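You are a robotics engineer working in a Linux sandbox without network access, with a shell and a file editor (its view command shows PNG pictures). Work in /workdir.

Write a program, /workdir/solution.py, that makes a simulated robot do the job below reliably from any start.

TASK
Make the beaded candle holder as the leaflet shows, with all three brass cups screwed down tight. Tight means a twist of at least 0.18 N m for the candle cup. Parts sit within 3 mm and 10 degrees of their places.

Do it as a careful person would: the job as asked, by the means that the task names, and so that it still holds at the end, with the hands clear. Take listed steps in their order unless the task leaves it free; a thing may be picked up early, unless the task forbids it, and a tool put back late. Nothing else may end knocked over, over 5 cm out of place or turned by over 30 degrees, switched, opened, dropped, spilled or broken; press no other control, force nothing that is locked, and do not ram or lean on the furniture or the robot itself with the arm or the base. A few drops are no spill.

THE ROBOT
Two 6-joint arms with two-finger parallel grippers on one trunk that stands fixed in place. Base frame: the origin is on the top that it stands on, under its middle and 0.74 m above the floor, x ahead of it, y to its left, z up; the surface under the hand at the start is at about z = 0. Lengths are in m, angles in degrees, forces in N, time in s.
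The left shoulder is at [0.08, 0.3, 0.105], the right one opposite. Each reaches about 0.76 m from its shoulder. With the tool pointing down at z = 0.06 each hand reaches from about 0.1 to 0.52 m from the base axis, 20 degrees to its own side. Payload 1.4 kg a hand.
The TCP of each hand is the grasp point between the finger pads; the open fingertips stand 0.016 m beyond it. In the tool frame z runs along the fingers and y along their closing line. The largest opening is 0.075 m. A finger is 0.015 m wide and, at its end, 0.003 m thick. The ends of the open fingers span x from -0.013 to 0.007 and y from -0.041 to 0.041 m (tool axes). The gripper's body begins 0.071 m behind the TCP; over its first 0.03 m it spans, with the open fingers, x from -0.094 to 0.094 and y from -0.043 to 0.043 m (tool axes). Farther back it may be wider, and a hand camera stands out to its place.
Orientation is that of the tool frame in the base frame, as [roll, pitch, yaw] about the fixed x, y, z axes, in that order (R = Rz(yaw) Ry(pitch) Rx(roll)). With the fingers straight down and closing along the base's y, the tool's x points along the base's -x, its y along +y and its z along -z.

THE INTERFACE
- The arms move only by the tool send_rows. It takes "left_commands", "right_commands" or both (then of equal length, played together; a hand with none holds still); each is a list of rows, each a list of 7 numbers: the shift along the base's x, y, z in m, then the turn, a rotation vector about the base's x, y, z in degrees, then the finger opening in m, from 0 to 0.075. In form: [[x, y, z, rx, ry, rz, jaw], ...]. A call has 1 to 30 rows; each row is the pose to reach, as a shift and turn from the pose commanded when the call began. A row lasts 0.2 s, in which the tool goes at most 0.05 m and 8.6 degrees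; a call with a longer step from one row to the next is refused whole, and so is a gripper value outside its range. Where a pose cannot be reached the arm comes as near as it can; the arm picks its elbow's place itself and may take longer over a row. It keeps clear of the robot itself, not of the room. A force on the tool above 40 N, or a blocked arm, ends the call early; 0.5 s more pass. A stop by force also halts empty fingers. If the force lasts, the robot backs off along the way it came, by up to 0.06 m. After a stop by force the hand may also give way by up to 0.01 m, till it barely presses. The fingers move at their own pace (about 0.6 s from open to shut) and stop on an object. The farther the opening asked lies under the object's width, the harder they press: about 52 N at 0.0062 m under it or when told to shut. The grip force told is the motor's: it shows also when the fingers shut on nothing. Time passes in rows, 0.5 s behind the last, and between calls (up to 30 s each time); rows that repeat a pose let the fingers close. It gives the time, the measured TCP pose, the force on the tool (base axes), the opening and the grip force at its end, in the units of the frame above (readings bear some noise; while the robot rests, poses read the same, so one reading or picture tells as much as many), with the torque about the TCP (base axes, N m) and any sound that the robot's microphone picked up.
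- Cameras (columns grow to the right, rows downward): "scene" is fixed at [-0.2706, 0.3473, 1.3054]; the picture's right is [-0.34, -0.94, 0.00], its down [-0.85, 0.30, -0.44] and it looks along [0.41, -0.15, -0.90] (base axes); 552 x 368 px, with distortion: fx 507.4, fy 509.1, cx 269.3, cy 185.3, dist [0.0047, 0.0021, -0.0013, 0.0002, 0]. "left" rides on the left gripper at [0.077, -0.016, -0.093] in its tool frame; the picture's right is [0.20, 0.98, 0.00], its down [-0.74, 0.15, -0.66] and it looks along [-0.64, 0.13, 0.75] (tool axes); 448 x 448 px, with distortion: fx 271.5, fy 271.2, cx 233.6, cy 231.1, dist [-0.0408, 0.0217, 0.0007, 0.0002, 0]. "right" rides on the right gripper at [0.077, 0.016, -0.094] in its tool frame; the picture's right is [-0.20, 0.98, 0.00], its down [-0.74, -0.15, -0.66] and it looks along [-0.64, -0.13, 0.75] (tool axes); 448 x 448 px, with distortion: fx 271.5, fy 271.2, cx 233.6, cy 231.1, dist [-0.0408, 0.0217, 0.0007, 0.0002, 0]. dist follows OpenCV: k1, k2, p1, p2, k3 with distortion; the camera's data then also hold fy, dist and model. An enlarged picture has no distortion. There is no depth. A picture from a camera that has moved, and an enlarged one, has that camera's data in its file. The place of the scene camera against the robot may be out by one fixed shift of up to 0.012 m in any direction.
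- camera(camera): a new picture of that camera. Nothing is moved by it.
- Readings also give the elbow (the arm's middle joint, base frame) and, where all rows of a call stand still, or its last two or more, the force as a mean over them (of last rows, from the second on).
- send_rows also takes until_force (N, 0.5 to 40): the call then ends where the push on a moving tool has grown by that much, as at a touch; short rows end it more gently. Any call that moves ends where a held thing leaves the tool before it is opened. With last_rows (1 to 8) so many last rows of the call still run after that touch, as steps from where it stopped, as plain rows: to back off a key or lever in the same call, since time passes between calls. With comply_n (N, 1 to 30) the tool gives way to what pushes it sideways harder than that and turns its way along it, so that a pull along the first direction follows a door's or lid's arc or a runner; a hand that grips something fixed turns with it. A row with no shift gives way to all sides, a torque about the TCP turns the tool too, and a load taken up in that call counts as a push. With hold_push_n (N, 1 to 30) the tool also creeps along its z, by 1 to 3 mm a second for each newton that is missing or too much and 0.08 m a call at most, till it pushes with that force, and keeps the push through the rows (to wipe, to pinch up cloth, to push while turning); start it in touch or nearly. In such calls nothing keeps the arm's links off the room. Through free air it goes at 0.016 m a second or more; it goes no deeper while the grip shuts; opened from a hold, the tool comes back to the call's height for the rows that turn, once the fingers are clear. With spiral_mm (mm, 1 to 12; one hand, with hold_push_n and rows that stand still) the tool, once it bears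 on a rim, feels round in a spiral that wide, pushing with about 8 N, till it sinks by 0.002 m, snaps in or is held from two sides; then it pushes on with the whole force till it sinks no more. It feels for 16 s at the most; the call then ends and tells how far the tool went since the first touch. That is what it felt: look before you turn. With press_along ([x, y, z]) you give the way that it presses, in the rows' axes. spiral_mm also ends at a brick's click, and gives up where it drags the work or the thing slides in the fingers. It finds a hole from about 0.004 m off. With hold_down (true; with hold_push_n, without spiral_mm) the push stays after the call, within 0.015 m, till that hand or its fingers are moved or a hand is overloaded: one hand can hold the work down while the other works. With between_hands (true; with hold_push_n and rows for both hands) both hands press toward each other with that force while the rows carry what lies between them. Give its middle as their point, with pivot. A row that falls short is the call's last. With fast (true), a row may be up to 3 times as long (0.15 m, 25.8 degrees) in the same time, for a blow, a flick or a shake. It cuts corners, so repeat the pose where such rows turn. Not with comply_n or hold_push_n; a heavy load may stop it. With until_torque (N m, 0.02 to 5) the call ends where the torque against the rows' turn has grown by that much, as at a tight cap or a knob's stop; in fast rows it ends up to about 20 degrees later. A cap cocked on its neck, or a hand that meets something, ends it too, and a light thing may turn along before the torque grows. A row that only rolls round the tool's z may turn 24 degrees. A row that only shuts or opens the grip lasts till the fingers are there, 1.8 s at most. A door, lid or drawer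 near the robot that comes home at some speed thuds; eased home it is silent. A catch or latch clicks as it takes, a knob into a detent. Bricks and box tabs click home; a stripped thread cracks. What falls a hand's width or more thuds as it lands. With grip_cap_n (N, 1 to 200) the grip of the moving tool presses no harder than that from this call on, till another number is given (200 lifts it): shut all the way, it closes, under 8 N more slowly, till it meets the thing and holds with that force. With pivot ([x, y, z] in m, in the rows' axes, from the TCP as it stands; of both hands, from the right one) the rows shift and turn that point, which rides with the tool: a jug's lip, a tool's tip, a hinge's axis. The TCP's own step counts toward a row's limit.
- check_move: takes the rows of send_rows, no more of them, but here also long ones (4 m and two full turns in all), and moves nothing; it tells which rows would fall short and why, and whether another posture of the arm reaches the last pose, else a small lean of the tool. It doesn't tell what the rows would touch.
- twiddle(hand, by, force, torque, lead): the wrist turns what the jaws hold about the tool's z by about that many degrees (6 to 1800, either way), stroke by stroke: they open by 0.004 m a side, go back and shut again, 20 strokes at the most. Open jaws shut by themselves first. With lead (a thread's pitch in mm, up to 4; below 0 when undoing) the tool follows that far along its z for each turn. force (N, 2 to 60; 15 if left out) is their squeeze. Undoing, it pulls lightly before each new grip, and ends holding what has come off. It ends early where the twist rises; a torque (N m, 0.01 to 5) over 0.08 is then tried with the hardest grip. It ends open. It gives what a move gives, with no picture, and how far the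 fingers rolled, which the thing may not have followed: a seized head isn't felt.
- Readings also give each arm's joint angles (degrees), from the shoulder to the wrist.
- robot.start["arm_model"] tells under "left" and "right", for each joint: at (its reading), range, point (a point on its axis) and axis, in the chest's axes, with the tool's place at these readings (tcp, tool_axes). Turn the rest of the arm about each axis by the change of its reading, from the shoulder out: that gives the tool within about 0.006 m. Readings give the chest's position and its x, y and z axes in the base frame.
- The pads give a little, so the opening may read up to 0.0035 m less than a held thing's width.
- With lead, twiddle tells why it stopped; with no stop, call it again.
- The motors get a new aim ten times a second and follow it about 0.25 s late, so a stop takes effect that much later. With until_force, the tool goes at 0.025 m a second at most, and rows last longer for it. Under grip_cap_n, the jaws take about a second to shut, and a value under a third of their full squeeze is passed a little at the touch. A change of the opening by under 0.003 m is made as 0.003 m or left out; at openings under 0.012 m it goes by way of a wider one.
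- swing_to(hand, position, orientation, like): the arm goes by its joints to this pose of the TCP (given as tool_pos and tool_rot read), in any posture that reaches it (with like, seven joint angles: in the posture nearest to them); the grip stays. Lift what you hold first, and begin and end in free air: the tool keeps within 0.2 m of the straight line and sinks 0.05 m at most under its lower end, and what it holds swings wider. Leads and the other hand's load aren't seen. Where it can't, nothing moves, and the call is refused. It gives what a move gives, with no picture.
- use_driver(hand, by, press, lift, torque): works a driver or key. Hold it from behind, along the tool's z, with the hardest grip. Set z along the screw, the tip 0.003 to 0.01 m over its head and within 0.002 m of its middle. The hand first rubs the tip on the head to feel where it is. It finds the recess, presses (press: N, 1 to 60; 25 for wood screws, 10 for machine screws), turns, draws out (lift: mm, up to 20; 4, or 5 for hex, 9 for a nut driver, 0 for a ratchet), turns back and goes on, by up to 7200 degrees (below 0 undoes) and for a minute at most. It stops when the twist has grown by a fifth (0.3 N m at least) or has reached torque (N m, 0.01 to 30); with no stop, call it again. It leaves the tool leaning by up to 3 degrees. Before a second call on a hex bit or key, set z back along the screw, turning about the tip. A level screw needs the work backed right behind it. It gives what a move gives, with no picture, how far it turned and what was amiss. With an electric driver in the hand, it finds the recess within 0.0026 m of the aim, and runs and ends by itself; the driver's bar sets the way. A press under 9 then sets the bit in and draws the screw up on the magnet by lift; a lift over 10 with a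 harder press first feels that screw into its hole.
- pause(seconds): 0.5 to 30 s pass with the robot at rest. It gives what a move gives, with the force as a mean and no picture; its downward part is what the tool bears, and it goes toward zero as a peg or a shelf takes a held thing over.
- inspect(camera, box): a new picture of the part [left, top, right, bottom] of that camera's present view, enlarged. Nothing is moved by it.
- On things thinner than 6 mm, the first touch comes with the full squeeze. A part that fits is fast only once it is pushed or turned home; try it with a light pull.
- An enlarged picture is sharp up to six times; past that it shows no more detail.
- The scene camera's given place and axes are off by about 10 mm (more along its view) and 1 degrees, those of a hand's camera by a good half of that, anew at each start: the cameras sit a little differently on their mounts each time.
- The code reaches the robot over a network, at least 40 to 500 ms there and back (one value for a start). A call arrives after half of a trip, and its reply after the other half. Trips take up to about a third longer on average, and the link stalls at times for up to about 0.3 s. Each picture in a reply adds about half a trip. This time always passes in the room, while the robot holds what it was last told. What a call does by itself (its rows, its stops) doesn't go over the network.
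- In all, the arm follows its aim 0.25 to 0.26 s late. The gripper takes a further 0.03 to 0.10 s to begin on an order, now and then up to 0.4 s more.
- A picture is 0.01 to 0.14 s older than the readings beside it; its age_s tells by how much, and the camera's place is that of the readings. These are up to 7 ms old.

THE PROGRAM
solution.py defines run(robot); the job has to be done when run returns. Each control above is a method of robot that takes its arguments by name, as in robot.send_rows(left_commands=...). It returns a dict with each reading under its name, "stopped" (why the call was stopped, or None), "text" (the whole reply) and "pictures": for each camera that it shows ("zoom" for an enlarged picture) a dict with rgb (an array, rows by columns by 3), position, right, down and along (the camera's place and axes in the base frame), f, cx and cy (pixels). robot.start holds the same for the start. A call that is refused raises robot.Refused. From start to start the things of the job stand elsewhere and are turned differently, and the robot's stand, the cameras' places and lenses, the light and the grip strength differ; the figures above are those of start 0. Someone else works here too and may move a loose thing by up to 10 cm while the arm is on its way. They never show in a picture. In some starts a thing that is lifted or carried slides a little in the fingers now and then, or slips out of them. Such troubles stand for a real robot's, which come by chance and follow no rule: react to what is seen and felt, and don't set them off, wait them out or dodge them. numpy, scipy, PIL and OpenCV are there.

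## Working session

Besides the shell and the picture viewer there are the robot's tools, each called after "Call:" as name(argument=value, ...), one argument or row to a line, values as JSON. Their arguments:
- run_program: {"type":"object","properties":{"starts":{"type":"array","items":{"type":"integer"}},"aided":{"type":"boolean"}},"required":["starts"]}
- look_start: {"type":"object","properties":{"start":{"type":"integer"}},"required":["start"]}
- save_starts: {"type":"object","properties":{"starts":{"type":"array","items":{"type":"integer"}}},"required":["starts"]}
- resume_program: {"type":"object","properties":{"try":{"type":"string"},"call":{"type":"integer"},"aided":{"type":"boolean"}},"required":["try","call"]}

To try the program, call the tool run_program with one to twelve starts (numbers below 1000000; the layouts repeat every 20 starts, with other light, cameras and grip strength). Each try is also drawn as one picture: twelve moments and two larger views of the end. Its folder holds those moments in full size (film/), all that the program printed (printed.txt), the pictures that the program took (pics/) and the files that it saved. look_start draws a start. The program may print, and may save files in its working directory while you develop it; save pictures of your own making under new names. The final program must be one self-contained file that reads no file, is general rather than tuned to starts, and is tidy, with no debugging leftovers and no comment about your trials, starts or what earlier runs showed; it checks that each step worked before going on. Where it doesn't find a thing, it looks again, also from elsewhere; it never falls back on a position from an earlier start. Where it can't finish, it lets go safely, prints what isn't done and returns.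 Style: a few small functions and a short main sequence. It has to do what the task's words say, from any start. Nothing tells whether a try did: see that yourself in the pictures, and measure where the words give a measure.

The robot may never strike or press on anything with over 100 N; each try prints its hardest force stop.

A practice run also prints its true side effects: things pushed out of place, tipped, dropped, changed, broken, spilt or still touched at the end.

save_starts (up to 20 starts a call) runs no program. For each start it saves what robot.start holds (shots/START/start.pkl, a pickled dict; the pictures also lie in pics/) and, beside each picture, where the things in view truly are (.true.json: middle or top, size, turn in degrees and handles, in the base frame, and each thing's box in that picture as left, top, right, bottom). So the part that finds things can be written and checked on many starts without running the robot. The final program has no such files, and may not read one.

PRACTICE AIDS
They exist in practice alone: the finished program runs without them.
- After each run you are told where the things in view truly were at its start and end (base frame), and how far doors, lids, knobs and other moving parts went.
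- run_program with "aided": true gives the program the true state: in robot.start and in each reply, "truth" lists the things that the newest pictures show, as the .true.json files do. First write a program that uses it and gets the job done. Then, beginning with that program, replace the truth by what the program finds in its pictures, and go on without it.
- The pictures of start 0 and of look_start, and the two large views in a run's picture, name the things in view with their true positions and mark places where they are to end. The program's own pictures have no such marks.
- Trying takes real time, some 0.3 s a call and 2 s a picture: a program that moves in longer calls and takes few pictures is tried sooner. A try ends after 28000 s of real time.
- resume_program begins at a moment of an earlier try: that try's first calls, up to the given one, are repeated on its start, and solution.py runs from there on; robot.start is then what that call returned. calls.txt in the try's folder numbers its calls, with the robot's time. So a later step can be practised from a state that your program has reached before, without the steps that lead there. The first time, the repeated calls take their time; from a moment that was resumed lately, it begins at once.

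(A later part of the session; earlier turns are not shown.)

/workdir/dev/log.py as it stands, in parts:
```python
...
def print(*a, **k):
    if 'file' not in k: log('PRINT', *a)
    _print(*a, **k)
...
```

Call:
run_program(
  starts=[260,261,262,263,264,265,266,267,268,269,270,271],
  aided=false,
)

```text
start 260: the program ran to its end; ended at 1669 s after 797 calls; force stops 0; side effects: none; picture: runs/058_start260/film.png
truly, at the start (base frame, m): large bead middle [0.399, -0.076, 0.029], turned 160.0 degrees; small bead middle [0.143, 0.377, 0.011], turned 54.0 degrees; large bead middle [0.237, 0.54, 0.017], turned -95.0 degrees; disc bead middle [0.381, 0.068, 0.02], turned -86.0 degrees; round bead middle [0.232, 0.053, 0.025], turned -120.0 degrees; large bead middle [0.114, -0.025, 0.017], turned 179.0 degrees; round bead middle [0.153, 0.03, 0.013], turned -104.0 degrees; disc bead middle [0.267, 0.385, 0.02], turned 167.0 degrees; faceted bead middle [0.197, 0.408, 0.024], turned 139.0 degrees; small bead middle [0.199, -0.166, 0.011], turned -147.0 degrees; candle cup middle [0.157, 0.198, 0.019], turned 54.0 degrees; candle cup middle [0.395, 0.36, 0.03], turned -18.0 degrees; candle cup middle [0.139, -0.104, 0.018], turned -100.0 degrees; slate foot middle [0.305, 0.185, 0.086], turned -90.0 degrees; candle holder leaflet middle [0.565, 0.222, 0.133], turned -93.0 degrees; candle board middle [0.305, 0.185, 0.006], turned -90.0 degrees
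truly, at the end (base frame, m): small bead middle [0.304, 0.094, 0.141], turned 0.0 degrees; disc bead middle [0.304, 0.094, 0.099], turned -127.0 degrees; round bead middle [0.305, 0.095, 0.078], turned -104.0 degrees; large bead middle [0.304, 0.094, 0.048], turned 93.0 degrees; round bead middle [0.304, 0.185, 0.094], turned -99.0 degrees; faceted bead middle [0.305, 0.094, 0.119], turned 31.0 degrees; small bead middle [0.305, 0.274, 0.075], turned -78.0 degrees; candle cup middle [0.305, 0.094, 0.17], turned -66.0 degrees; candle cup middle [0.305, 0.274, 0.104], turned -48.0 degrees; candle cup middle [0.305, 0.184, 0.125], turned -70.0 degrees; care kit leaflet middle [0.414, -0.515, 0.133], turned -90.0 degrees; slate foot middle [0.305, 0.184, 0.086], turned -90.0 degrees; candle board middle [0.305, 0.185, 0.006], turned -90.0 degrees

start 261: the program ran to its end; ended at 1674 s after 782 calls; force stops 0; side effects: none; picture: runs/058_start261/film.png
truly, at the start (base frame, m): large bead middle [0.464, -0.117, 0.029], turned 96.0 degrees; small bead middle [0.298, 0.412, 0.023], turned -131.0 degrees; large bead middle [0.334, 0.325, 0.029], turned 81.0 degrees; disc bead middle [0.201, -0.06, 0.008], turned -71.0 degrees; round bead middle [0.209, 0.301, 0.013], turned -44.0 degrees; large bead middle [0.525, -0.112, 0.017], turned 2.0 degrees; round bead middle [0.18, -0.17, 0.013], turned 54.0 degrees; disc bead middle [0.434, 0.409, 0.02], turned 71.0 degrees; small bead middle [0.349, -0.162, 0.023], turned -117.0 degrees; candle cup middle [0.462, 0.325, 0.03], turned 100.0 degrees; candle cup middle [0.442, -0.011, 0.03], turned -155.0 degrees; candle cup middle [0.23, 0.052, 0.03], turned -38.0 degrees; slate foot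 middle [0.355, 0.135, 0.086], turned -90.0 degrees; candle board middle [0.355, 0.135, 0.006], turned -90.0 degrees; candle holder leaflet middle [0.617, 0.144, 0.133], turned -93.0 degrees; care kit leaflet middle [0.464, -0.565, 0.133], turned -90.0 degrees
truly, at the end (base frame, m): large bead middle [0.355, 0.134, 0.048], turned 126.0 degrees; small bead middle [0.356, 0.225, 0.075], turned -174.0 degrees; large bead middle [0.357, 0.225, 0.048], turned 58.0 degrees; disc bead middle [0.355, 0.045, 0.099], turned -58.0 degrees; round bead middle [0.355, 0.135, 0.094], turned -50.0 degrees; large bead middle [0.356, 0.045, 0.049], turned 13.0 degrees; round bead middle [0.355, 0.045, 0.078], turned 86.0 degrees; disc bead middle [0.355, 0.135, 0.073], turned 20.0 degrees; faceted bead middle [0.354, 0.044, 0.119], turned -132.0 degrees; small bead middle [0.354, 0.044, 0.141], turned -94.0 degrees; candle cup middle [0.356, 0.225, 0.104], turned 68.0 degrees; candle cup middle [0.356, 0.045, 0.17], turned -140.0 degrees; candle cup middle [0.356, 0.135, 0.125], turned -37.0 degrees; polish bottle middle [0.245, -0.51, 0.041], turned -90.0 degrees; care kit leaflet middle [0.464, -0.565, 0.133], turned -90.0 degrees; slate foot middle [0.356, 0.135, 0.086], turned -90.0 degrees

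start 262: the program ran to its end; ended at 1757 s after 892 calls; force stops 0; side effects: none; picture: runs/058_start262/film.png
truly, at the start (base frame, m): large bead middle [0.479, -0.146, 0.029], turned 124.0 degrees; small bead middle [0.193, 0.332, 0.011], turned -54.0 degrees; large bead middle [0.435, 0.379, 0.029], turned 66.0 degrees; disc bead middle [0.215, -0.158, 0.014], turned -22.0 degrees; round bead middle [0.23, 0.258, 0.025], turned 125.0 degrees; large bead middle [0.429, 0.015, 0.029], turned -99.0 degrees; round bead middle [0.208, 0.007, 0.013], turned 17.0 degrees; disc bead middle [0.169, 0.232, 0.008], turned -23.0 degrees; small bead middle [0.301, -0.207, 0.011], turned 39.0 degrees; candle cup middle [0.242, -0.067, 0.03], turned -53.0 degrees; candle cup middle [0.208, 0.157, 0.018], turned 151.0 degrees; candle cup middle [0.403, -0.138, 0.03], turned -99.0 degrees; slate foot middle [0.355, 0.135, 0.086], turned -90.0 degrees; candle board middle [0.355, 0.135, 0.006], turned -90.0 degrees; candle holder leaflet middle [0.617, 0.137, 0.133], turned -93.0 degrees; care kit leaflet middle [0.464, -0.565, 0.133], turned -90.0 degrees
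truly, at the end (base frame, m): large bead middle [0.354, 0.134, 0.048], turned 163.0 degrees; small bead middle [0.354, 0.224, 0.075], turned -122.0 degrees; large bead middle [0.356, 0.224, 0.048], turned 43.0 degrees; disc bead middle [0.354, 0.134, 0.073], turned 115.0 degrees; round bead middle [0.353, 0.044, 0.078], turned 63.0 degrees; large bead middle [0.353, 0.045, 0.048], turned -129.0 degrees; round bead middle [0.353, 0.134, 0.094], turned -19.0 degrees; disc bead middle [0.353, 0.044, 0.099], turned -168.0 degrees; faceted bead middle [0.352, 0.044, 0.119], turned -173.0 degrees; small bead middle [0.353, 0.044, 0.141], turned 66.0 degrees; candle cup middle [0.354, 0.135, 0.125], turned -59.0 degrees; candle cup middle [0.355, 0.225, 0.104], turned 143.0 degrees; candle cup middle [0.353, 0.045, 0.17], turned -127.0 degrees; polish bottle middle [0.245, -0.51, 0.041], turned -90.0 degrees; care kit leaflet middle [0.464, -0.565, 0.133], turned -90.0 degrees; slate foot middle [0.354, 0.135, 0.086], turned -91.0 degrees
Trouble: the round bead is not where it was

start 263: the program ran to its end; ended at 1482 s after 764 calls; force stops 0; side effects: none; picture: runs/058_start263/film.png
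truly, at the start (base frame, m): large bead middle [0.426, -0.048, 0.029], turned -41.0 degrees; small bead middle [0.204, 0.262, 0.011], turned -14.0 degrees; large bead middle [0.436, 0.362, 0.029], turned 100.0 degrees; disc bead middle [0.245, 0.042, 0.02], turned -95.0 degrees; round bead middle [0.294, 0.425, 0.025], turned 91.0 degrees; large bead middle [0.462, -0.118, 0.029], turned -77.0 degrees; round bead middle [0.137, -0.135, 0.013], turned 41.0 degrees; disc bead middle [0.24, 0.428, 0.02], turned -34.0 degrees; faceted bead middle [0.275, 0.16, 0.024], turned -139.0 degrees; small bead middle [0.263, 0.1, 0.023], turned -17.0 degrees; candle cup middle [0.206, 0.133, 0.018], turned 90.0 degrees; candle cup middle [0.189, -0.084, 0.018], turned 166.0 degrees; candle cup middle [0.463, 0.231, 0.03], turned -7.0 degrees; slate foot middle [0.355, 0.135, 0.086], turned -90.0 degrees; candle board middle [0.355, 0.135, 0.006], turned -90.0 degrees; candle holder leaflet middle [0.614, 0.125, 0.133], turned -90.0 degrees
truly, at the end (base frame, m): large bead middle [0.355, 0.133, 0.048], turned -19.0 degrees; small bead middle [0.354, 0.044, 0.141], turned -76.0 degrees; large bead middle [0.355, 0.224, 0.048], turned 79.0 degrees; disc bead middle [0.355, 0.134, 0.073], turned -70.0 degrees; round bead middle [0.355, 0.134, 0.094], turned 41.0 degrees; large bead middle [0.354, 0.044, 0.048], turned -46.0 degrees; round bead middle [0.355, 0.045, 0.078], turned 50.0 degrees; disc bead middle [0.354, 0.044, 0.099], turned -118.0 degrees; faceted bead middle [0.354, 0.044, 0.119], turned -168.0 degrees; candle cup middle [0.355, 0.224, 0.104], turned 99.0 degrees; candle cup middle [0.355, 0.134, 0.125], turned -174.0 degrees; candle cup middle [0.355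, 0.044, 0.17], turned -10.0 degrees; polish bottle middle [0.245, -0.51, 0.041], turned -90.0 degrees; oil vial middle [0.145, -0.545, 0.034], turned -90.0 degrees; care kit leaflet middle [0.464, -0.565, 0.133], turned -90.0 degrees; slate foot middle [0.355, 0.134, 0.086], turned -90.0 degrees

start 264: the program ran to its end; ended at 1904 s after 870 calls; force stops 0; side effects: none; picture: runs/058_start264/film.png
truly, at the start (base frame, m): large bead middle [0.194, -0.063, 0.017], turned -128.0 degrees; small bead middle [0.449, 0.27, 0.023], turned -137.0 degrees; large bead middle [0.332, 0.53, 0.018], turned 24.0 degrees; disc bead middle [0.261, 0.222, 0.02], turned 133.0 degrees; round bead middle [0.171, 0.275, 0.013], turned 72.0 degrees; large bead middle [0.357, -0.226, 0.017], turned -143.0 degrees; round bead middle [0.2, -0.196, 0.013], turned -85.0 degrees; disc bead middle [0.238, 0.476, 0.008], turned -31.0 degrees; faceted bead middle [0.341, 0.393, 0.024], turned 162.0 degrees; small bead middle [0.374, -0.025, 0.023], turned 78.0 degrees; candle cup middle [0.412, 0.414, 0.03], turned 77.0 degrees; candle cup middle [0.249, 0.307, 0.03], turned 15.0 degrees; candle cup middle [0.207, 0.051, 0.02], turned 158.0 degrees; slate foot middle [0.355, 0.135, 0.086], turned -90.0 degrees; candle board middle [0.355, 0.135, 0.006], turned -90.0 degrees; candle holder leaflet middle [0.613, 0.093, 0.133], turned -86.0 degrees
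truly, at the end (base frame, m): large bead middle [0.354, 0.045, 0.048], turned 129.0 degrees; large bead middle [0.355, 0.224, 0.048], turned 45.0 degrees; disc bead middle [0.354, 0.045, 0.099], turned 106.0 degrees; large bead middle [0.355, 0.134, 0.048], turned -97.0 degrees; round bead middle [0.354, 0.044, 0.078], turned -42.0 degrees; disc bead middle [0.355, 0.134, 0.073], turned -103.0 degrees; faceted bead middle [0.354, 0.045, 0.119], turned 101.0 degrees; small bead middle [0.355, 0.045, 0.141], turned 39.0 degrees; candle cup middle [0.355, 0.225, 0.104], turned 24.0 degrees; candle cup middle [0.355, 0.045, 0.17], turned -82.0 degrees; candle cup middle [0.355, 0.135, 0.125], turned -78.0 degrees; polish bottle middle [0.245, -0.51, 0.041], turned -90.0 degrees; oil vial middle [0.145, -0.545, 0.034], turned -90.0 degrees; care kit leaflet middle [0.464, -0.565, 0.133], turned -90.0 degrees; slate foot middle [0.355, 0.135, 0.086], turned -90.0 degrees
Trouble: the large bead is not where it was

start 265: the program ran to its end; ended at 1680 s after 807 calls; force stops 0; side effects: none; picture: runs/058_start265/film.png
truly, at the start (base frame, m): large bead middle [0.405, -0.046, 0.029], turned -61.0 degrees; small bead middle [0.254, 0.084, 0.023], turned 144.0 degrees; large bead middle [0.176, 0.317, 0.017], turned 155.0 degrees; disc bead middle [0.375, -0.168, 0.02], turned 120.0 degrees; round bead middle [0.44, 0.493, 0.013], turned -70.0 degrees; large bead middle [0.193, -0.071, 0.017], turned 99.0 degrees; round bead middle [0.457, -0.164, 0.025], turned -79.0 degrees; disc bead middle [0.438, 0.258, 0.02], turned -107.0 degrees; faceted bead middle [0.212, 0.138, 0.015], turned -31.0 degrees; small bead middle [0.439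, -0.229, 0.011], turned 54.0 degrees; candle cup middle [0.29, 0.323, 0.03], turned 53.0 degrees; candle cup middle [0.182, 0.387, 0.018], turned -115.0 degrees; candle cup middle [0.27, -0.112, 0.03], turned -77.0 degrees; slate foot middle [0.355, 0.135, 0.086], turned -90.0 degrees; candle board middle [0.355, 0.135, 0.006], turned -90.0 degrees; candle holder leaflet middle [0.615, 0.167, 0.133], turned -90.0 degrees
truly, at the end (base frame, m): large bead middle [0.355, 0.224, 0.048], turned -29.0 degrees; small bead middle [0.355, 0.224, 0.075], turned 179.0 degrees; large bead middle [0.355, 0.045, 0.048], turned -126.0 degrees; disc bead middle [0.355, 0.134, 0.073], turned 149.0 degrees; round bead middle [0.355, 0.135, 0.094], turned -127.0 degrees; round bead middle [0.354, 0.045, 0.078], turned -48.0 degrees; disc bead middle [0.354, 0.045, 0.099], turned -54.0 degrees; faceted bead middle [0.354, 0.044, 0.119], turned -141.0 degrees; small bead middle [0.354, 0.045, 0.141], turned 93.0 degrees; candle cup middle [0.355, 0.224, 0.104], turned 14.0 degrees; candle cup middle [0.354, 0.044, 0.17], turned 113.0 degrees; candle cup middle [0.355, 0.134, 0.125], turned -67.0 degrees; polish bottle middle [0.245, -0.51, 0.041], turned -90.0 degrees; oil vial middle [0.145, -0.545, 0.034], turned -90.0 degrees; care kit leaflet middle [0.464, -0.565, 0.133], turned -90.0 degrees

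start 266: the program ran to its end; ended at 1735 s after 808 calls; force stops 0; side effects: none; picture: runs/058_start266/film.png
truly, at the start (base frame, m): large bead middle [0.231, -0.008, 0.029], turned 60.0 degrees; small bead middle [0.154, 0.565, 0.011], turned -131.0 degrees; large bead middle [0.333, 0.44, 0.029], turned 177.0 degrees; disc bead middle [0.316, -0.122, 0.008], turned -58.0 degrees; round bead middle [0.139, 0.138, 0.013], turned -8.0 degrees; large bead middle [0.504, -0.167, 0.017], turned -5.0 degrees; round bead middle [0.194, 0.101, 0.025], turned 68.0 degrees; disc bead middle [0.335, 0.577, 0.008], turned -179.0 degrees; faceted bead middle [0.15, 0.419, 0.012], turned -134.0 degrees; small bead middle [0.234, 0.17, 0.023], turned -112.0 degrees; candle cup middle [0.394, 0.35, 0.03], turned -146.0 degrees; candle cup middle [0.306, 0.026, 0.03], turned -152.0 degrees; candle cup middle [0.396, 0.064, 0.03], turned 24.0 degrees; slate foot middle [0.305, 0.235, 0.086], turned -90.0 degrees; candle board middle [0.305, 0.235, 0.006], turned -90.0 degrees; polish bottle middle [0.195, -0.41, 0.041], turned -90.0 degrees
truly, at the end (base frame, m): large bead middle [0.304, 0.235, 0.048], turned 107.0 degrees; large bead middle [0.304, 0.324, 0.048], turned 141.0 degrees; disc bead middle [0.304, 0.234, 0.073], turned -15.0 degrees; round bead middle [0.304, 0.234, 0.094], turned 11.0 degrees; large bead middle [0.304, 0.144, 0.048], turned 62.0 degrees; round bead middle [0.305, 0.144, 0.078], turned 90.0 degrees; disc bead middle [0.304, 0.145, 0.099], turned 98.0 degrees; faceted bead middle [0.305, 0.145, 0.119], turned -174.0 degrees; small bead middle [0.304, 0.145, 0.141], turned -141.0 degrees; candle cup middle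 [0.305, 0.325, 0.104], turned -131.0 degrees; candle cup middle [0.305, 0.235, 0.125], turned -134.0 degrees; candle cup middle [0.305, 0.145, 0.17], turned -14.0 degrees; polish bottle middle [0.195, -0.41, 0.041], turned -90.0 degrees; care kit leaflet middle [0.414, -0.465, 0.133], turned -90.0 degrees; oil vial middle [0.095, -0.445, 0.034], turned -90.0 degrees; slate foot middle [0.305, 0.235, 0.086], turned -90.0 degrees
Trouble: the large bead is not where it was

start 267: the program ran to its end; ended at 1720 s after 838 calls; force stops 0; side effects: none; picture: runs/058_start267/film.png
truly, at the start (base frame, m): large bead middle [0.312, -0.078, 0.029], turned 108.0 degrees; small bead middle [0.147, 0.387, 0.011], turned -116.0 degrees; large bead middle [0.207, 0.496, 0.017], turned 168.0 degrees; disc bead middle [0.166, -0.032, 0.015], turned -90.0 degrees; round bead middle [0.194, 0.049, 0.025], turned -39.0 degrees; large bead middle [0.16, -0.196, 0.017], turned 103.0 degrees; round bead middle [0.377, -0.19, 0.013], turned 135.0 degrees; disc bead middle [0.185, 0.122, 0.02], turned 51.0 degrees; faceted bead middle [0.156, 0.233, 0.012], turned 13.0 degrees; small bead middle [0.394, -0.033, 0.023], turned -11.0 degrees; candle cup middle [0.24, 0.314, 0.03], turned 70.0 degrees; candle cup middle [0.126, 0.029, 0.018], turned -127.0 degrees; candle cup middle [0.226, -0.065, 0.03], turned 9.0 degrees; slate foot middle [0.305, 0.135, 0.086], turned -90.0 degrees; candle board middle [0.305, 0.135, 0.006], turned -90.0 degrees; candle holder leaflet middle [0.572, 0.076, 0.133], turned -93.0 degrees
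truly, at the end (base frame, m): large bead middle [0.304, 0.134, 0.048], turned 132.0 degrees; small bead middle [0.304, 0.044, 0.141], turned 123.0 degrees; large bead middle [0.304, 0.223, 0.048], turned 100.0 degrees; disc bead middle [0.304, 0.044, 0.099], turned 160.0 degrees; round bead middle [0.304, 0.044, 0.078], turned -55.0 degrees; large bead middle [0.304, 0.045, 0.048], turned 145.0 degrees; disc bead middle [0.305, 0.134, 0.073], turned 38.0 degrees; faceted bead middle [0.304, 0.044, 0.119], turned -97.0 degrees; candle cup middle [0.305, 0.224, 0.104], turned 6.0 degrees; candle cup middle [0.304, 0.044, 0.17], turned -143.0 degrees; candle cup middle [0.305, 0.134, 0.125], turned 19.0 degrees; polish bottle middle [0.195, -0.51, 0.041], turned -90.0 degrees; care kit leaflet middle [0.414, -0.565, 0.133], turned -90.0 degrees; oil vial middle [0.095, -0.545, 0.034], turned -90.0 degrees; slate foot middle [0.305, 0.134, 0.086], turned -90.0 degrees; candle board middle [0.305, 0.135, 0.006], turned -90.0 degrees

start 268: the program ran to its end; ended at 1946 s after 879 calls; force stops 0; side effects: none; picture: runs/058_start268/film.png
truly, at the start (base frame, m): large bead middle [0.478, -0.088, 0.017], turned -72.0 degrees; small bead middle [0.423, 0.367, 0.023], turned 82.0 degrees; large bead middle [0.317, 0.527, 0.017], turned 140.0 degrees; disc bead middle [0.274, -0.121, 0.02], turned -87.0 degrees; round bead middle [0.232, 0.464, 0.025], turned -83.0 degrees; large bead middle [0.436, -0.155, 0.017], turned -47.0 degrees; round bead middle [0.267, 0.02, 0.025], turned 85.0 degrees; disc bead middle [0.165, 0.533, 0.008], turned -76.0 degrees; faceted bead middle [0.24, 0.532, 0.012], turned 118.0 degrees; small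 bead middle [0.308, -0.169, 0.011], turned -65.0 degrees; candle cup middle [0.118, 0.44, 0.018], turned -107.0 degrees; candle cup middle [0.221, 0.14, 0.03], turned 71.0 degrees; slate foot middle [0.305, 0.185, 0.086], turned -90.0 degrees; candle holder leaflet middle [0.572, 0.251, 0.133], turned -88.0 degrees; candle board middle [0.305, 0.185, 0.006], turned -90.0 degrees; care kit leaflet middle [0.414, -0.515, 0.133], turned -90.0 degrees
truly, at the end (base frame, m): large bead middle [0.304, 0.185, 0.048], turned -58.0 degrees; large bead middle [0.304, 0.274, 0.048], turned 93.0 degrees; disc bead middle [0.305, 0.185, 0.073], turned -45.0 degrees; round bead middle [0.304, 0.185, 0.094], turned -148.0 degrees; large bead middle [0.305, 0.094, 0.048], turned -7.0 degrees; round bead middle [0.305, 0.095, 0.078], turned 83.0 degrees; disc bead middle [0.306, 0.095, 0.099], turned 178.0 degrees; faceted bead middle [0.306, 0.095, 0.119], turned 28.0 degrees; small bead middle [0.306, 0.095, 0.141], turned -38.0 degrees; candle cup middle [0.305, 0.095, 0.17], turned 163.0 degrees; candle cup middle [0.305, 0.275, 0.104], turned 154.0 degrees; candle cup middle [0.305, 0.185, 0.125], turned 41.0 degrees; polish bottle middle [0.195, -0.46, 0.041], turned -90.0 degrees; care kit leaflet middle [0.414, -0.515, 0.133], turned -90.0 degrees; oil vial middle [0.095, -0.495, 0.034], turned -90.0 degrees; slate foot middle [0.305, 0.185, 0.086], turned -90.0 degrees
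Trouble: the candle cup is not where it was

start 269: the program ran to its end; ended at 1923 s after 775 calls; force stops 0; side effects: none; picture: runs/058_start269/film.png
truly, at the start (base frame, m): large bead middle [0.309, -0.176, 0.029], turned 0.0 degrees; small bead middle [0.45, 0.283, 0.023], turned 44.0 degrees; large bead middle [0.359, 0.469, 0.017], turned 12.0 degrees; disc bead middle [0.263, 0.117, 0.02], turned 64.0 degrees; round bead middle [0.197, 0.262, 0.013], turned 83.0 degrees; large bead middle [0.507, -0.288, 0.017], turned -76.0 degrees; round bead middle [0.277, -0.033, 0.025], turned -106.0 degrees; disc bead middle [0.403, 0.353, 0.015], turned 27.0 degrees; faceted bead middle [0.255, 0.332, 0.024], turned -17.0 degrees; small bead middle [0.166, -0.104, 0.011], turned -105.0 degrees; candle cup middle [0.27, 0.392, 0.018], turned 10.0 degrees; candle cup middle [0.177, -0.215, 0.018], turned 55.0 degrees; candle cup middle [0.377, -0.139, 0.03], turned -146.0 degrees; slate foot middle [0.355, 0.035, 0.086], turned -90.0 degrees; candle board middle [0.355, 0.035, 0.006], turned -90.0 degrees; candle holder leaflet middle [0.615, 0.02, 0.133], turned -89.0 degrees
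truly, at the end (base frame, m): large bead middle [0.356, 0.035, 0.048], turned 21.0 degrees; small bead middle [0.356, 0.125, 0.075], turned 12.0 degrees; large bead middle [0.356, 0.125, 0.048], turned -49.0 degrees; disc bead middle [0.356, 0.035, 0.073], turned 53.0 degrees; round bead middle [0.355, 0.035, 0.094], turned 24.0 degrees; large bead middle [0.356, -0.056, 0.048], turned -35.0 degrees; round bead middle [0.356, -0.055, 0.078], turned -125.0 degrees; disc bead middle [0.356, -0.054, 0.099], turned -99.0 degrees; faceted bead middle [0.356, -0.055, 0.119], turned -123.0 degrees; small bead middle [0.355, -0.055, 0.141], turned -124.0 degrees; candle cup middle [0.356, 0.125, 0.104], turned -67.0 degrees; candle cup middle [0.356, -0.055, 0.17], turned 65.0 degrees; candle cup middle [0.356, 0.035, 0.125], turned 137.0 degrees; polish bottle middle [0.245, -0.61, 0.041], turned -90.0 degrees; slate foot middle [0.356, 0.035, 0.086], turned -90.0 degrees; oil vial middle [0.145, -0.645, 0.034], turned -90.0 degrees

start 270: the program ran to its end; ended at 2238 s after 984 calls; force stops 0; side effects: none; picture: runs/058_start270/film.png
truly, at the start (base frame, m): large bead middle [0.418, -0.28, 0.017], turned 104.0 degrees; small bead middle [0.515, 0.375, 0.012], turned 102.0 degrees; large bead middle [0.403, 0.346, 0.029], turned -179.0 degrees; disc bead middle [0.165, -0.112, 0.008], turned -63.0 degrees; round bead middle [0.184, 0.332, 0.013], turned 75.0 degrees; large bead middle [0.3, -0.212, 0.017], turned -68.0 degrees; round bead middle [0.461, -0.147, 0.025], turned -173.0 degrees; disc bead middle [0.403, 0.412, 0.02], turned -105.0 degrees; faceted bead middle [0.351, 0.435, 0.024], turned -178.0 degrees; small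 bead middle [0.23, -0.219, 0.011], turned -127.0 degrees; candle cup middle [0.188, 0.244, 0.018], turned -5.0 degrees; candle cup middle [0.335, 0.317, 0.03], turned 47.0 degrees; candle cup middle [0.304, -0.115, 0.03], turned 71.0 degrees; slate foot middle [0.355, 0.135, 0.086], turned -90.0 degrees; candle board middle [0.355, 0.135, 0.006], turned -90.0 degrees; candle holder leaflet middle [0.603, 0.098, 0.133], turned -91.0 degrees
truly, at the end (base frame, m): large bead middle [0.354, 0.045, 0.048], turned -151.0 degrees; large bead middle [0.356, 0.224, 0.048], turned -122.0 degrees; disc bead middle [0.354, 0.044, 0.099], turned -75.0 degrees; round bead middle [0.355, 0.135, 0.094], turned 0.0 degrees; large bead middle [0.355, 0.134, 0.048], turned -96.0 degrees; round bead middle [0.354, 0.044, 0.078], turned -145.0 degrees; disc bead middle [0.354, 0.135, 0.073], turned -141.0 degrees; faceted bead middle [0.353, 0.045, 0.119], turned 117.0 degrees; small bead middle [0.353, 0.045, 0.141], turned -90.0 degrees; candle cup middle [0.354, 0.044, 0.17], turned -81.0 degrees; candle cup middle [0.355, 0.224, 0.104], turned 10.0 degrees; candle cup middle [0.355, 0.134, 0.125], turned 89.0 degrees; polish bottle middle [0.245, -0.51, 0.041], turned -90.0 degrees; oil vial middle [0.145, -0.545, 0.034], turned -90.0 degrees; care kit leaflet middle [0.464, -0.565, 0.133], turned -90.0 degrees
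Trouble: the rod is out of reach
Trouble: something is in the way of the fingers

start 271: the program ran to its end; ended at 1847 s after 921 calls; force stops 0; side effects: none; picture: runs/058_start271/film.png
truly, at the start (base frame, m): large bead middle [0.539, -0.202, 0.018], turned -16.0 degrees; large bead middle [0.274, 0.288, 0.029], turned 122.0 degrees; disc bead middle [0.381, -0.196, 0.008], turned 46.0 degrees; round bead middle [0.438, 0.417, 0.025], turned -67.0 degrees; large bead middle [0.399, -0.049, 0.029], turned -89.0 degrees; round bead middle [0.232, 0.004, 0.025], turned 87.0 degrees; disc bead middle [0.457, 0.242, 0.02], turned -45.0 degrees; faceted bead middle [0.183, 0.227, 0.012], turned -17.0 degrees; small bead middle [0.467, -0.031, 0.023], turned 140.0 degrees; candle cup middle [0.335, 0.437, 0.03], turned -5.0 degrees; candle cup middle [0.326, -0.112, 0.03], turned -107.0 degrees; candle cup middle [0.253, -0.168, 0.03], turned -29.0 degrees; slate foot middle [0.355, 0.135, 0.086], turned -90.0 degrees; candle board middle [0.355, 0.135, 0.006], turned -90.0 degrees; candle holder leaflet middle [0.614, 0.149, 0.133], turned -91.0 degrees; polish bottle middle [0.245, -0.51, 0.041], turned -90.0 degrees
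truly, at the end (base frame, m): large bead middle [0.354, 0.045, 0.048], turned -58.0 degrees; small bead middle [0.355, 0.044, 0.141], turned 159.0 degrees; disc bead middle [0.355, 0.044, 0.099], turned 35.0 degrees; round bead middle [0.356, 0.134, 0.094], turned -113.0 degrees; round bead middle [0.355, 0.044, 0.078], turned 79.0 degrees; faceted bead middle [0.355, 0.044, 0.119], turned -63.0 degrees; candle cup middle [0.356, 0.135, 0.125], turned -94.0 degrees; candle cup middle [0.355, 0.045, 0.17], turned -34.0 degrees; polish bottle middle [0.245, -0.51, 0.041], turned -90.0 degrees; oil vial middle [0.145, -0.545, 0.034], turned -90.0 degrees; care kit leaflet middle [0.464, -0.565, 0.133], turned -90.0 degrees; slate foot middle [0.356, 0.135, 0.086], turned -91.0 degrees; candle board middle [0.355, 0.135, 0.006], turned -90.0 degrees
Trouble: the large bead does not go onto the rod
```

```bash
cd /workdir; cat dev/ends.py; python dev/ends.py 058; cat runs/058_start271/printed.txt; tail -25 runs/058_start271/calls.txt | cut -c1-200; ls runs/058_start271/film
```

```text
"""ends.py RUN: for each try the last wide hand picture in which the short and middle stacks are in view"""
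import glob,sys,json,re,numpy as np
from PIL import Image, ImageDraw
ds=sorted(glob.glob(f'/workdir/runs/{sys.argv[1]}_start*'))
W=Image.new('RGB',(400*4,400*3))
for i,d in enumerate(ds):
    lay=int(d.split('start')[1])%20
    T=json.load(open(glob.glob(f'/workdir/shots/{lay}/pics/*scene.true.json')[0])); T=T if isinstance(T,list) else T['things']
    f=[t for t in T if t['name'] in('slate foot','candle board')][0]['centre']
    fs=sorted([x for x in glob.glob(d+'/pics/*.json') if 'zoom' not in x and 'scene' not in x], key=lambda f:int(f.split('/')[-1].split('_')[0]))
    for x in fs[::-1]:
        c=json.load(open(x)); R=np.array([c['right'],c['down'],c['along']])
        P=(np.array([[f[0],f[1]+.09,.05],[f[0],f[1]+.09,.11],[f[0],f[1],.05],[f[0],f[1],.125]])-c['position'])@R.T
        u=P[:,:2]/P[:,2:]*c['f']+[c['cx'],c['cy']]
        if (P[:,2]>0).all() and (u>10).all() and (u<438).all() and P[:,2].max()<.32: break
    im=Image.open(x[:-4]+'png').convert('RGB').rotate(180).resize((400,400)); ImageDraw.Draw(im).text((4,4),x[14:],fill=(255,255,0))
    W.paste(im,(i%4*400,i//4*400))
W.save('/workdir/pics/t.png')
Trouble: the large bead does not go onto the rod
897 1814.7 s send_rows
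898 1815.8 s send_rows
899 1816.8 s send_rows
900 1817.9 s send_rows
901 1818.9 s send_rows
902 1820.0 s send_rows
903 1821.1 s send_rows
904 1822.1 s send_rows
905 1823.2 s send_rows
906 1824.2 s send_rows
907 1825.3 s send_rows
908 1826.4 s send_rows
909 1827.5 s send_rows
910 1828.5 s send_rows
911 1829.6 s send_rows
912 1831.2 s send_rows
913 1832.7 s send_rows
914 1835.2 s send_rows
915 1836.9 s send_rows
916 1837.1 s camera
917 1837.7 s inspect
918 1839.4 s send_rows
919 1840.5 s send_rows
920 1845.2 s send_rows
921 1846.5 s send_rows
00_0s.png
01_50s.png
02_91s.png
03_190s.png
04_302s.png
05_422s.png
06_656s.png
07_856s.png
08_1060s.png
09_1308s.png
10_1530s.png
11_1847s.png
```

View /workdir/pics/t.png

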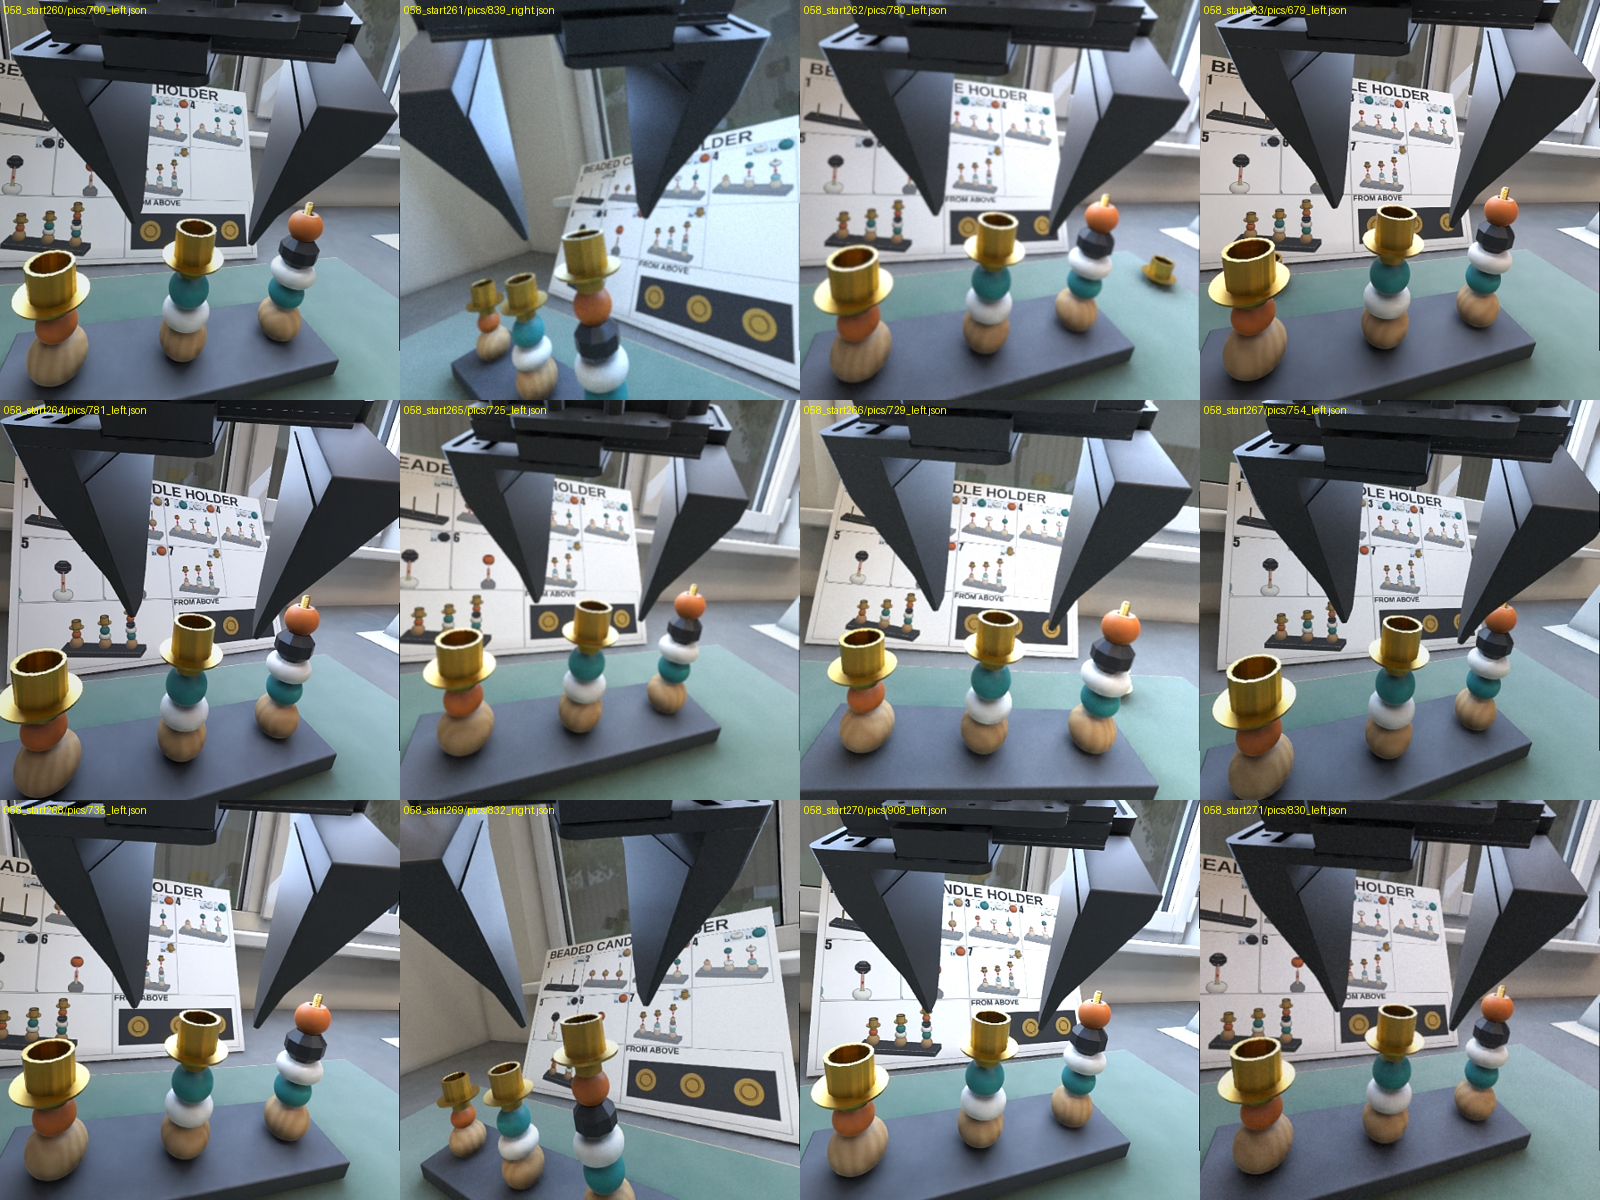

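View /workdir/runs/058_start271/film.png

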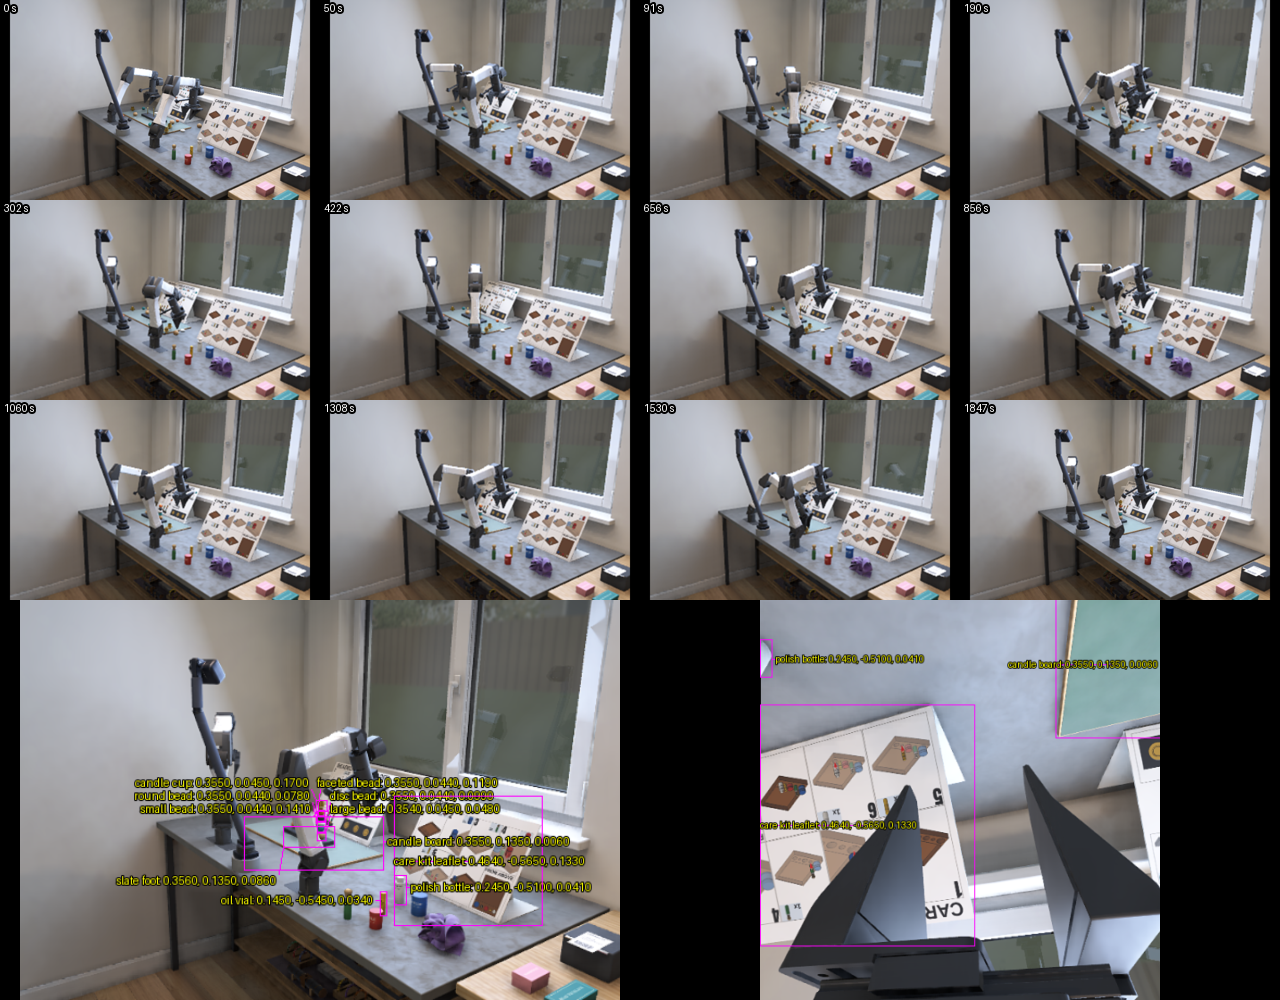

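```bash
cd /workdir; python - <<'E'
import glob,re
for s in (270,271):
    d=f'runs/058_start{s}'
    L=[l.split() for l in open(d+'/calls.txt') if re.match(r'\d+ ',l)]
    print(s,len(L)); print(''.join({'send_rows':'.','camera':'C','inspect':'z','pause':'p'}.get(l[3],'?') for l in L))
    fs=sorted(glob.glob(d+'/pics/*.png'),key=lambda f:int(f.split('/')[-1].split('_')[0]))
    print(' '.join(f.split('/')[-1][:-4].replace('_left','L').replace('_right','R').replace('_zoom','z') for f in fs))
E
cat dev/mont.py
```

```text
270 984
.....C.C.C.C.C.C.C.C.C.z.z.z.C.C.C.C..C.C.C.C.C.C.z.z.z.C.C.C.C.C.C...z.......z.Cz...Cz.....z.......Cz...z.....z..Cz...Cz.......z.z.Cz...Cz..z.z.............C.C.C.C.C.C.C.C.C.C.C.C...C.C.C.C.C.C.C.C.C...Cz.Cz.Cz...z........C.C.C.C.C.C.C.C.C.C.C.C...C.C.C.C.C.C.C.C.C...Cz.Cz.Cz...z......z..Cz...Cz.......z.z.Cz...Cz.......z..........Cz...z........z.Cz...Cz.....z..........Cz...z...z.......z........z.....z.Cz...Cz...z......Cz..z.........z.Cz..Cz.....z.......Cz...z.........z.Cz...Cz...z........Cz...z......z.Cz..Cz..z.......Cz...z.........z.Cz..Cz...z........Cz...z.....z.Cz...Cz...z.......Cz...z.....z.Cz...Cz.....z.....Cz...z.....z.Cz...Cz..z........................................................................................Cz..z.......z.Cz...Cz....z.....................................................................................Cz..z...z.....z.Cz..Cz.....z...........................................................................................................Cz....
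000_scene 000L 000R 008L 010L 013L 015L 018L 020L 023L 025L 028L 030z 033z 035z 038L 040L 043L 045L 049R 051R 054R 056R 059R 061R 064z 066z 069z 072R 074R 077R 079R 082R 084R 090z 100z 102L 103z 108L 109z 116z 125L 126z 131z 138z 142R 143z 147R 148z 157z 160z 162R 163z 167R 168z 172z 174z 190L 192L 194L 196L 198L 200L 203L 205L 207L 209L 211L 214L 218R 220R 222R 224R 227R 229R 231R 233R 235R 240L 241z 243L 244z 247L 248z 252z 262L 264L 266L 268L 270L 272L 275L 277L 279L 281L 283L 285L 290R 292R 294R 296R 298R 300R 302R 304R 307R 311L 312z 314L 315z 318L 319z 323z 331z 334R 335z 339R 340z 349z 351z 353R 354z 358R 359z 367z 379R 380z 384z 394z 396R 397z 401R 402z 409z 420R 421z 425z 430z 438z 448z 454z 456L 457z 461L 462z 466z 474L 475z 478z 488z 490L 491z 494L 495z 502z 510L 511z 515z 525z 528R 529z 533R 534z 538z 547R 548z 552z 560z 562L 563z 566L 567z 570z 578L 579z 584z 594z 596R 597z 600R 601z 605z 614R 615z 620z 626z 628L 629z 633L 634z 638z 646L 647z 652z 658z 660R 661z 665R 666z 672z 678R 679z 684z 690z 692L 693z 697L 698z 701z 794L 795z 798z 806z 808L 809z 813L 814z 819z 908L 909z 912z 916z 922z 925L 926z 929L 930z 936z 1046L 1047z
271 921
.....C.C.C.C.C.C.C.C.C.z.z.z.C.C.C.C..C.C.C.C.C.C.z.z.z.C.C.C.C.C.C...z.......z.Cz...Cz.....z.......Cz..z........z.Cz..Cz...z........Cz...z..z..........z.........z..z.....z.Cz...Cz......z.z.Cz............C.C.C.C.C.C.C.C.C.C.C.C...C.C.C.C.C.C.C.C.C...Cz.Cz.Cz..z........z.Cz...Cz.....z..........Cz..z...z...........z.Cz...Cz...z.......Cz..z.......z.Cz...Cz....z........Cz..z....z.....z.Cz...Cz..z.........Cz...z.......z.Cz...Cz....z......Cz...z........z.Cz..Cz..z.......Cz...z..z......z.Cz...Cz.....z.......Cz..z..z........z..Cz..Cz.....z......Cz..z........z.Cz...Cz.....z........................................................................................Cz..z.........z.Cz...Cz.....z..................................................................................Cz..z.......z.Cz...Cz.....z......................................................................................................................Cz....
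000_scene 000L 000R 007L 010L 012L 015L 017L 019L 022L 024L 027L 029z 031z 034z 037L 039L 042L 044L 048R 050R 053R 055R 057R 060R 062z 064z 067z 069R 072R 074R 077R 079R 082R 087z 097z 099L 100z 105L 106z 113z 122L 123z 127z 137z 139L 140z 144L 145z 149z 160L 161z 165z 169z 181z 192z 196z 202z 205R 206z 210R 211z 219z 221z 223R 224z 238L 240L 242L 244L 247L 249L 251L 253L 255L 257L 259L 262L 266R 268R 270R 272R 274R 276R 279R 281R 283R 288L 289z 291L 292z 294L 295z 298z 308z 310L 311z 315L 316z 323z 334L 335z 339z 343z 355z 358L 359z 363L 364z 368z 376L 377z 381z 389z 391L 392z 396L 397z 403z 412L 413z 416z 422z 428z 430R 431z 435R 436z 439z 450R 451z 455z 464z 466L 467z 471L 472z 477z 484L 485z 490z 499z 501R 502z 505R 506z 509z 518R 519z 523z 526z 533z 536L 537z 541L 542z 548z 556L 557z 560z 564z 573z 576L 577z 580L 581z 587z 594L 595z 599z 608z 610L 611z 615L 616z 622z 715L 716z 720z 730z 732L 733z 737L 738z 744z 830L 831z 834z 843z 845L 846z 850L 851z 857z 979L 980z
import sys,glob
from PIL import Image,ImageDraw
def mont(fs,out='pics/t.png',cols=3,size=448):
    rows=(len(fs)+cols-1)//cols
    W=Image.new('RGB',(size*cols,size*rows))
    for i,f in enumerate(fs):
        im=Image.open(f).convert('RGB') if isinstance(f,str) else Image.fromarray(f)
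        k=size/max(im.size); im=im.resize((int(im.size[0]*k),int(im.size[1]*k)),Image.LANCZOS)
        if isinstance(f,str): ImageDraw.Draw(im).text((2,2),f.split('/')[-1],fill=(255,255,0))
        W.paste(im,((i%cols)*size,(i//cols)*size))
    W.save('/workdir/'+out)
if __name__=='__main__':
    mont(sys.argv[3:],cols=int(sys.argv[1]),size=int(sys.argv[2]))
```

```bash
cd /workdir; A=runs/058_start270/pics; B=runs/058_start271/pics; python dev/mont.py 6 270 $A/162_right.png $A/167_right.png $A/168_zoom.png $A/172_zoom.png $A/174_zoom.png $A/227_right.png $A/229_right.png $A/240_left.png $A/252_zoom.png $A/298_right.png $A/323_zoom.png $A/331_zoom.png $A/334_right.png $A/339_right.png $A/349_zoom.png $A/351_zoom.png $A/358_right.png $A/379_right.png $B/202_zoom.png $B/205_right.png $B/210_right.png $B/211_zoom.png $B/219_zoom.png $B/221_zoom.png $B/223_right.png $B/224_zoom.png $B/274_right.png $B/298_zoom.png $B/308_zoom.png $B/334_left.png
```

```text
(no output)
```

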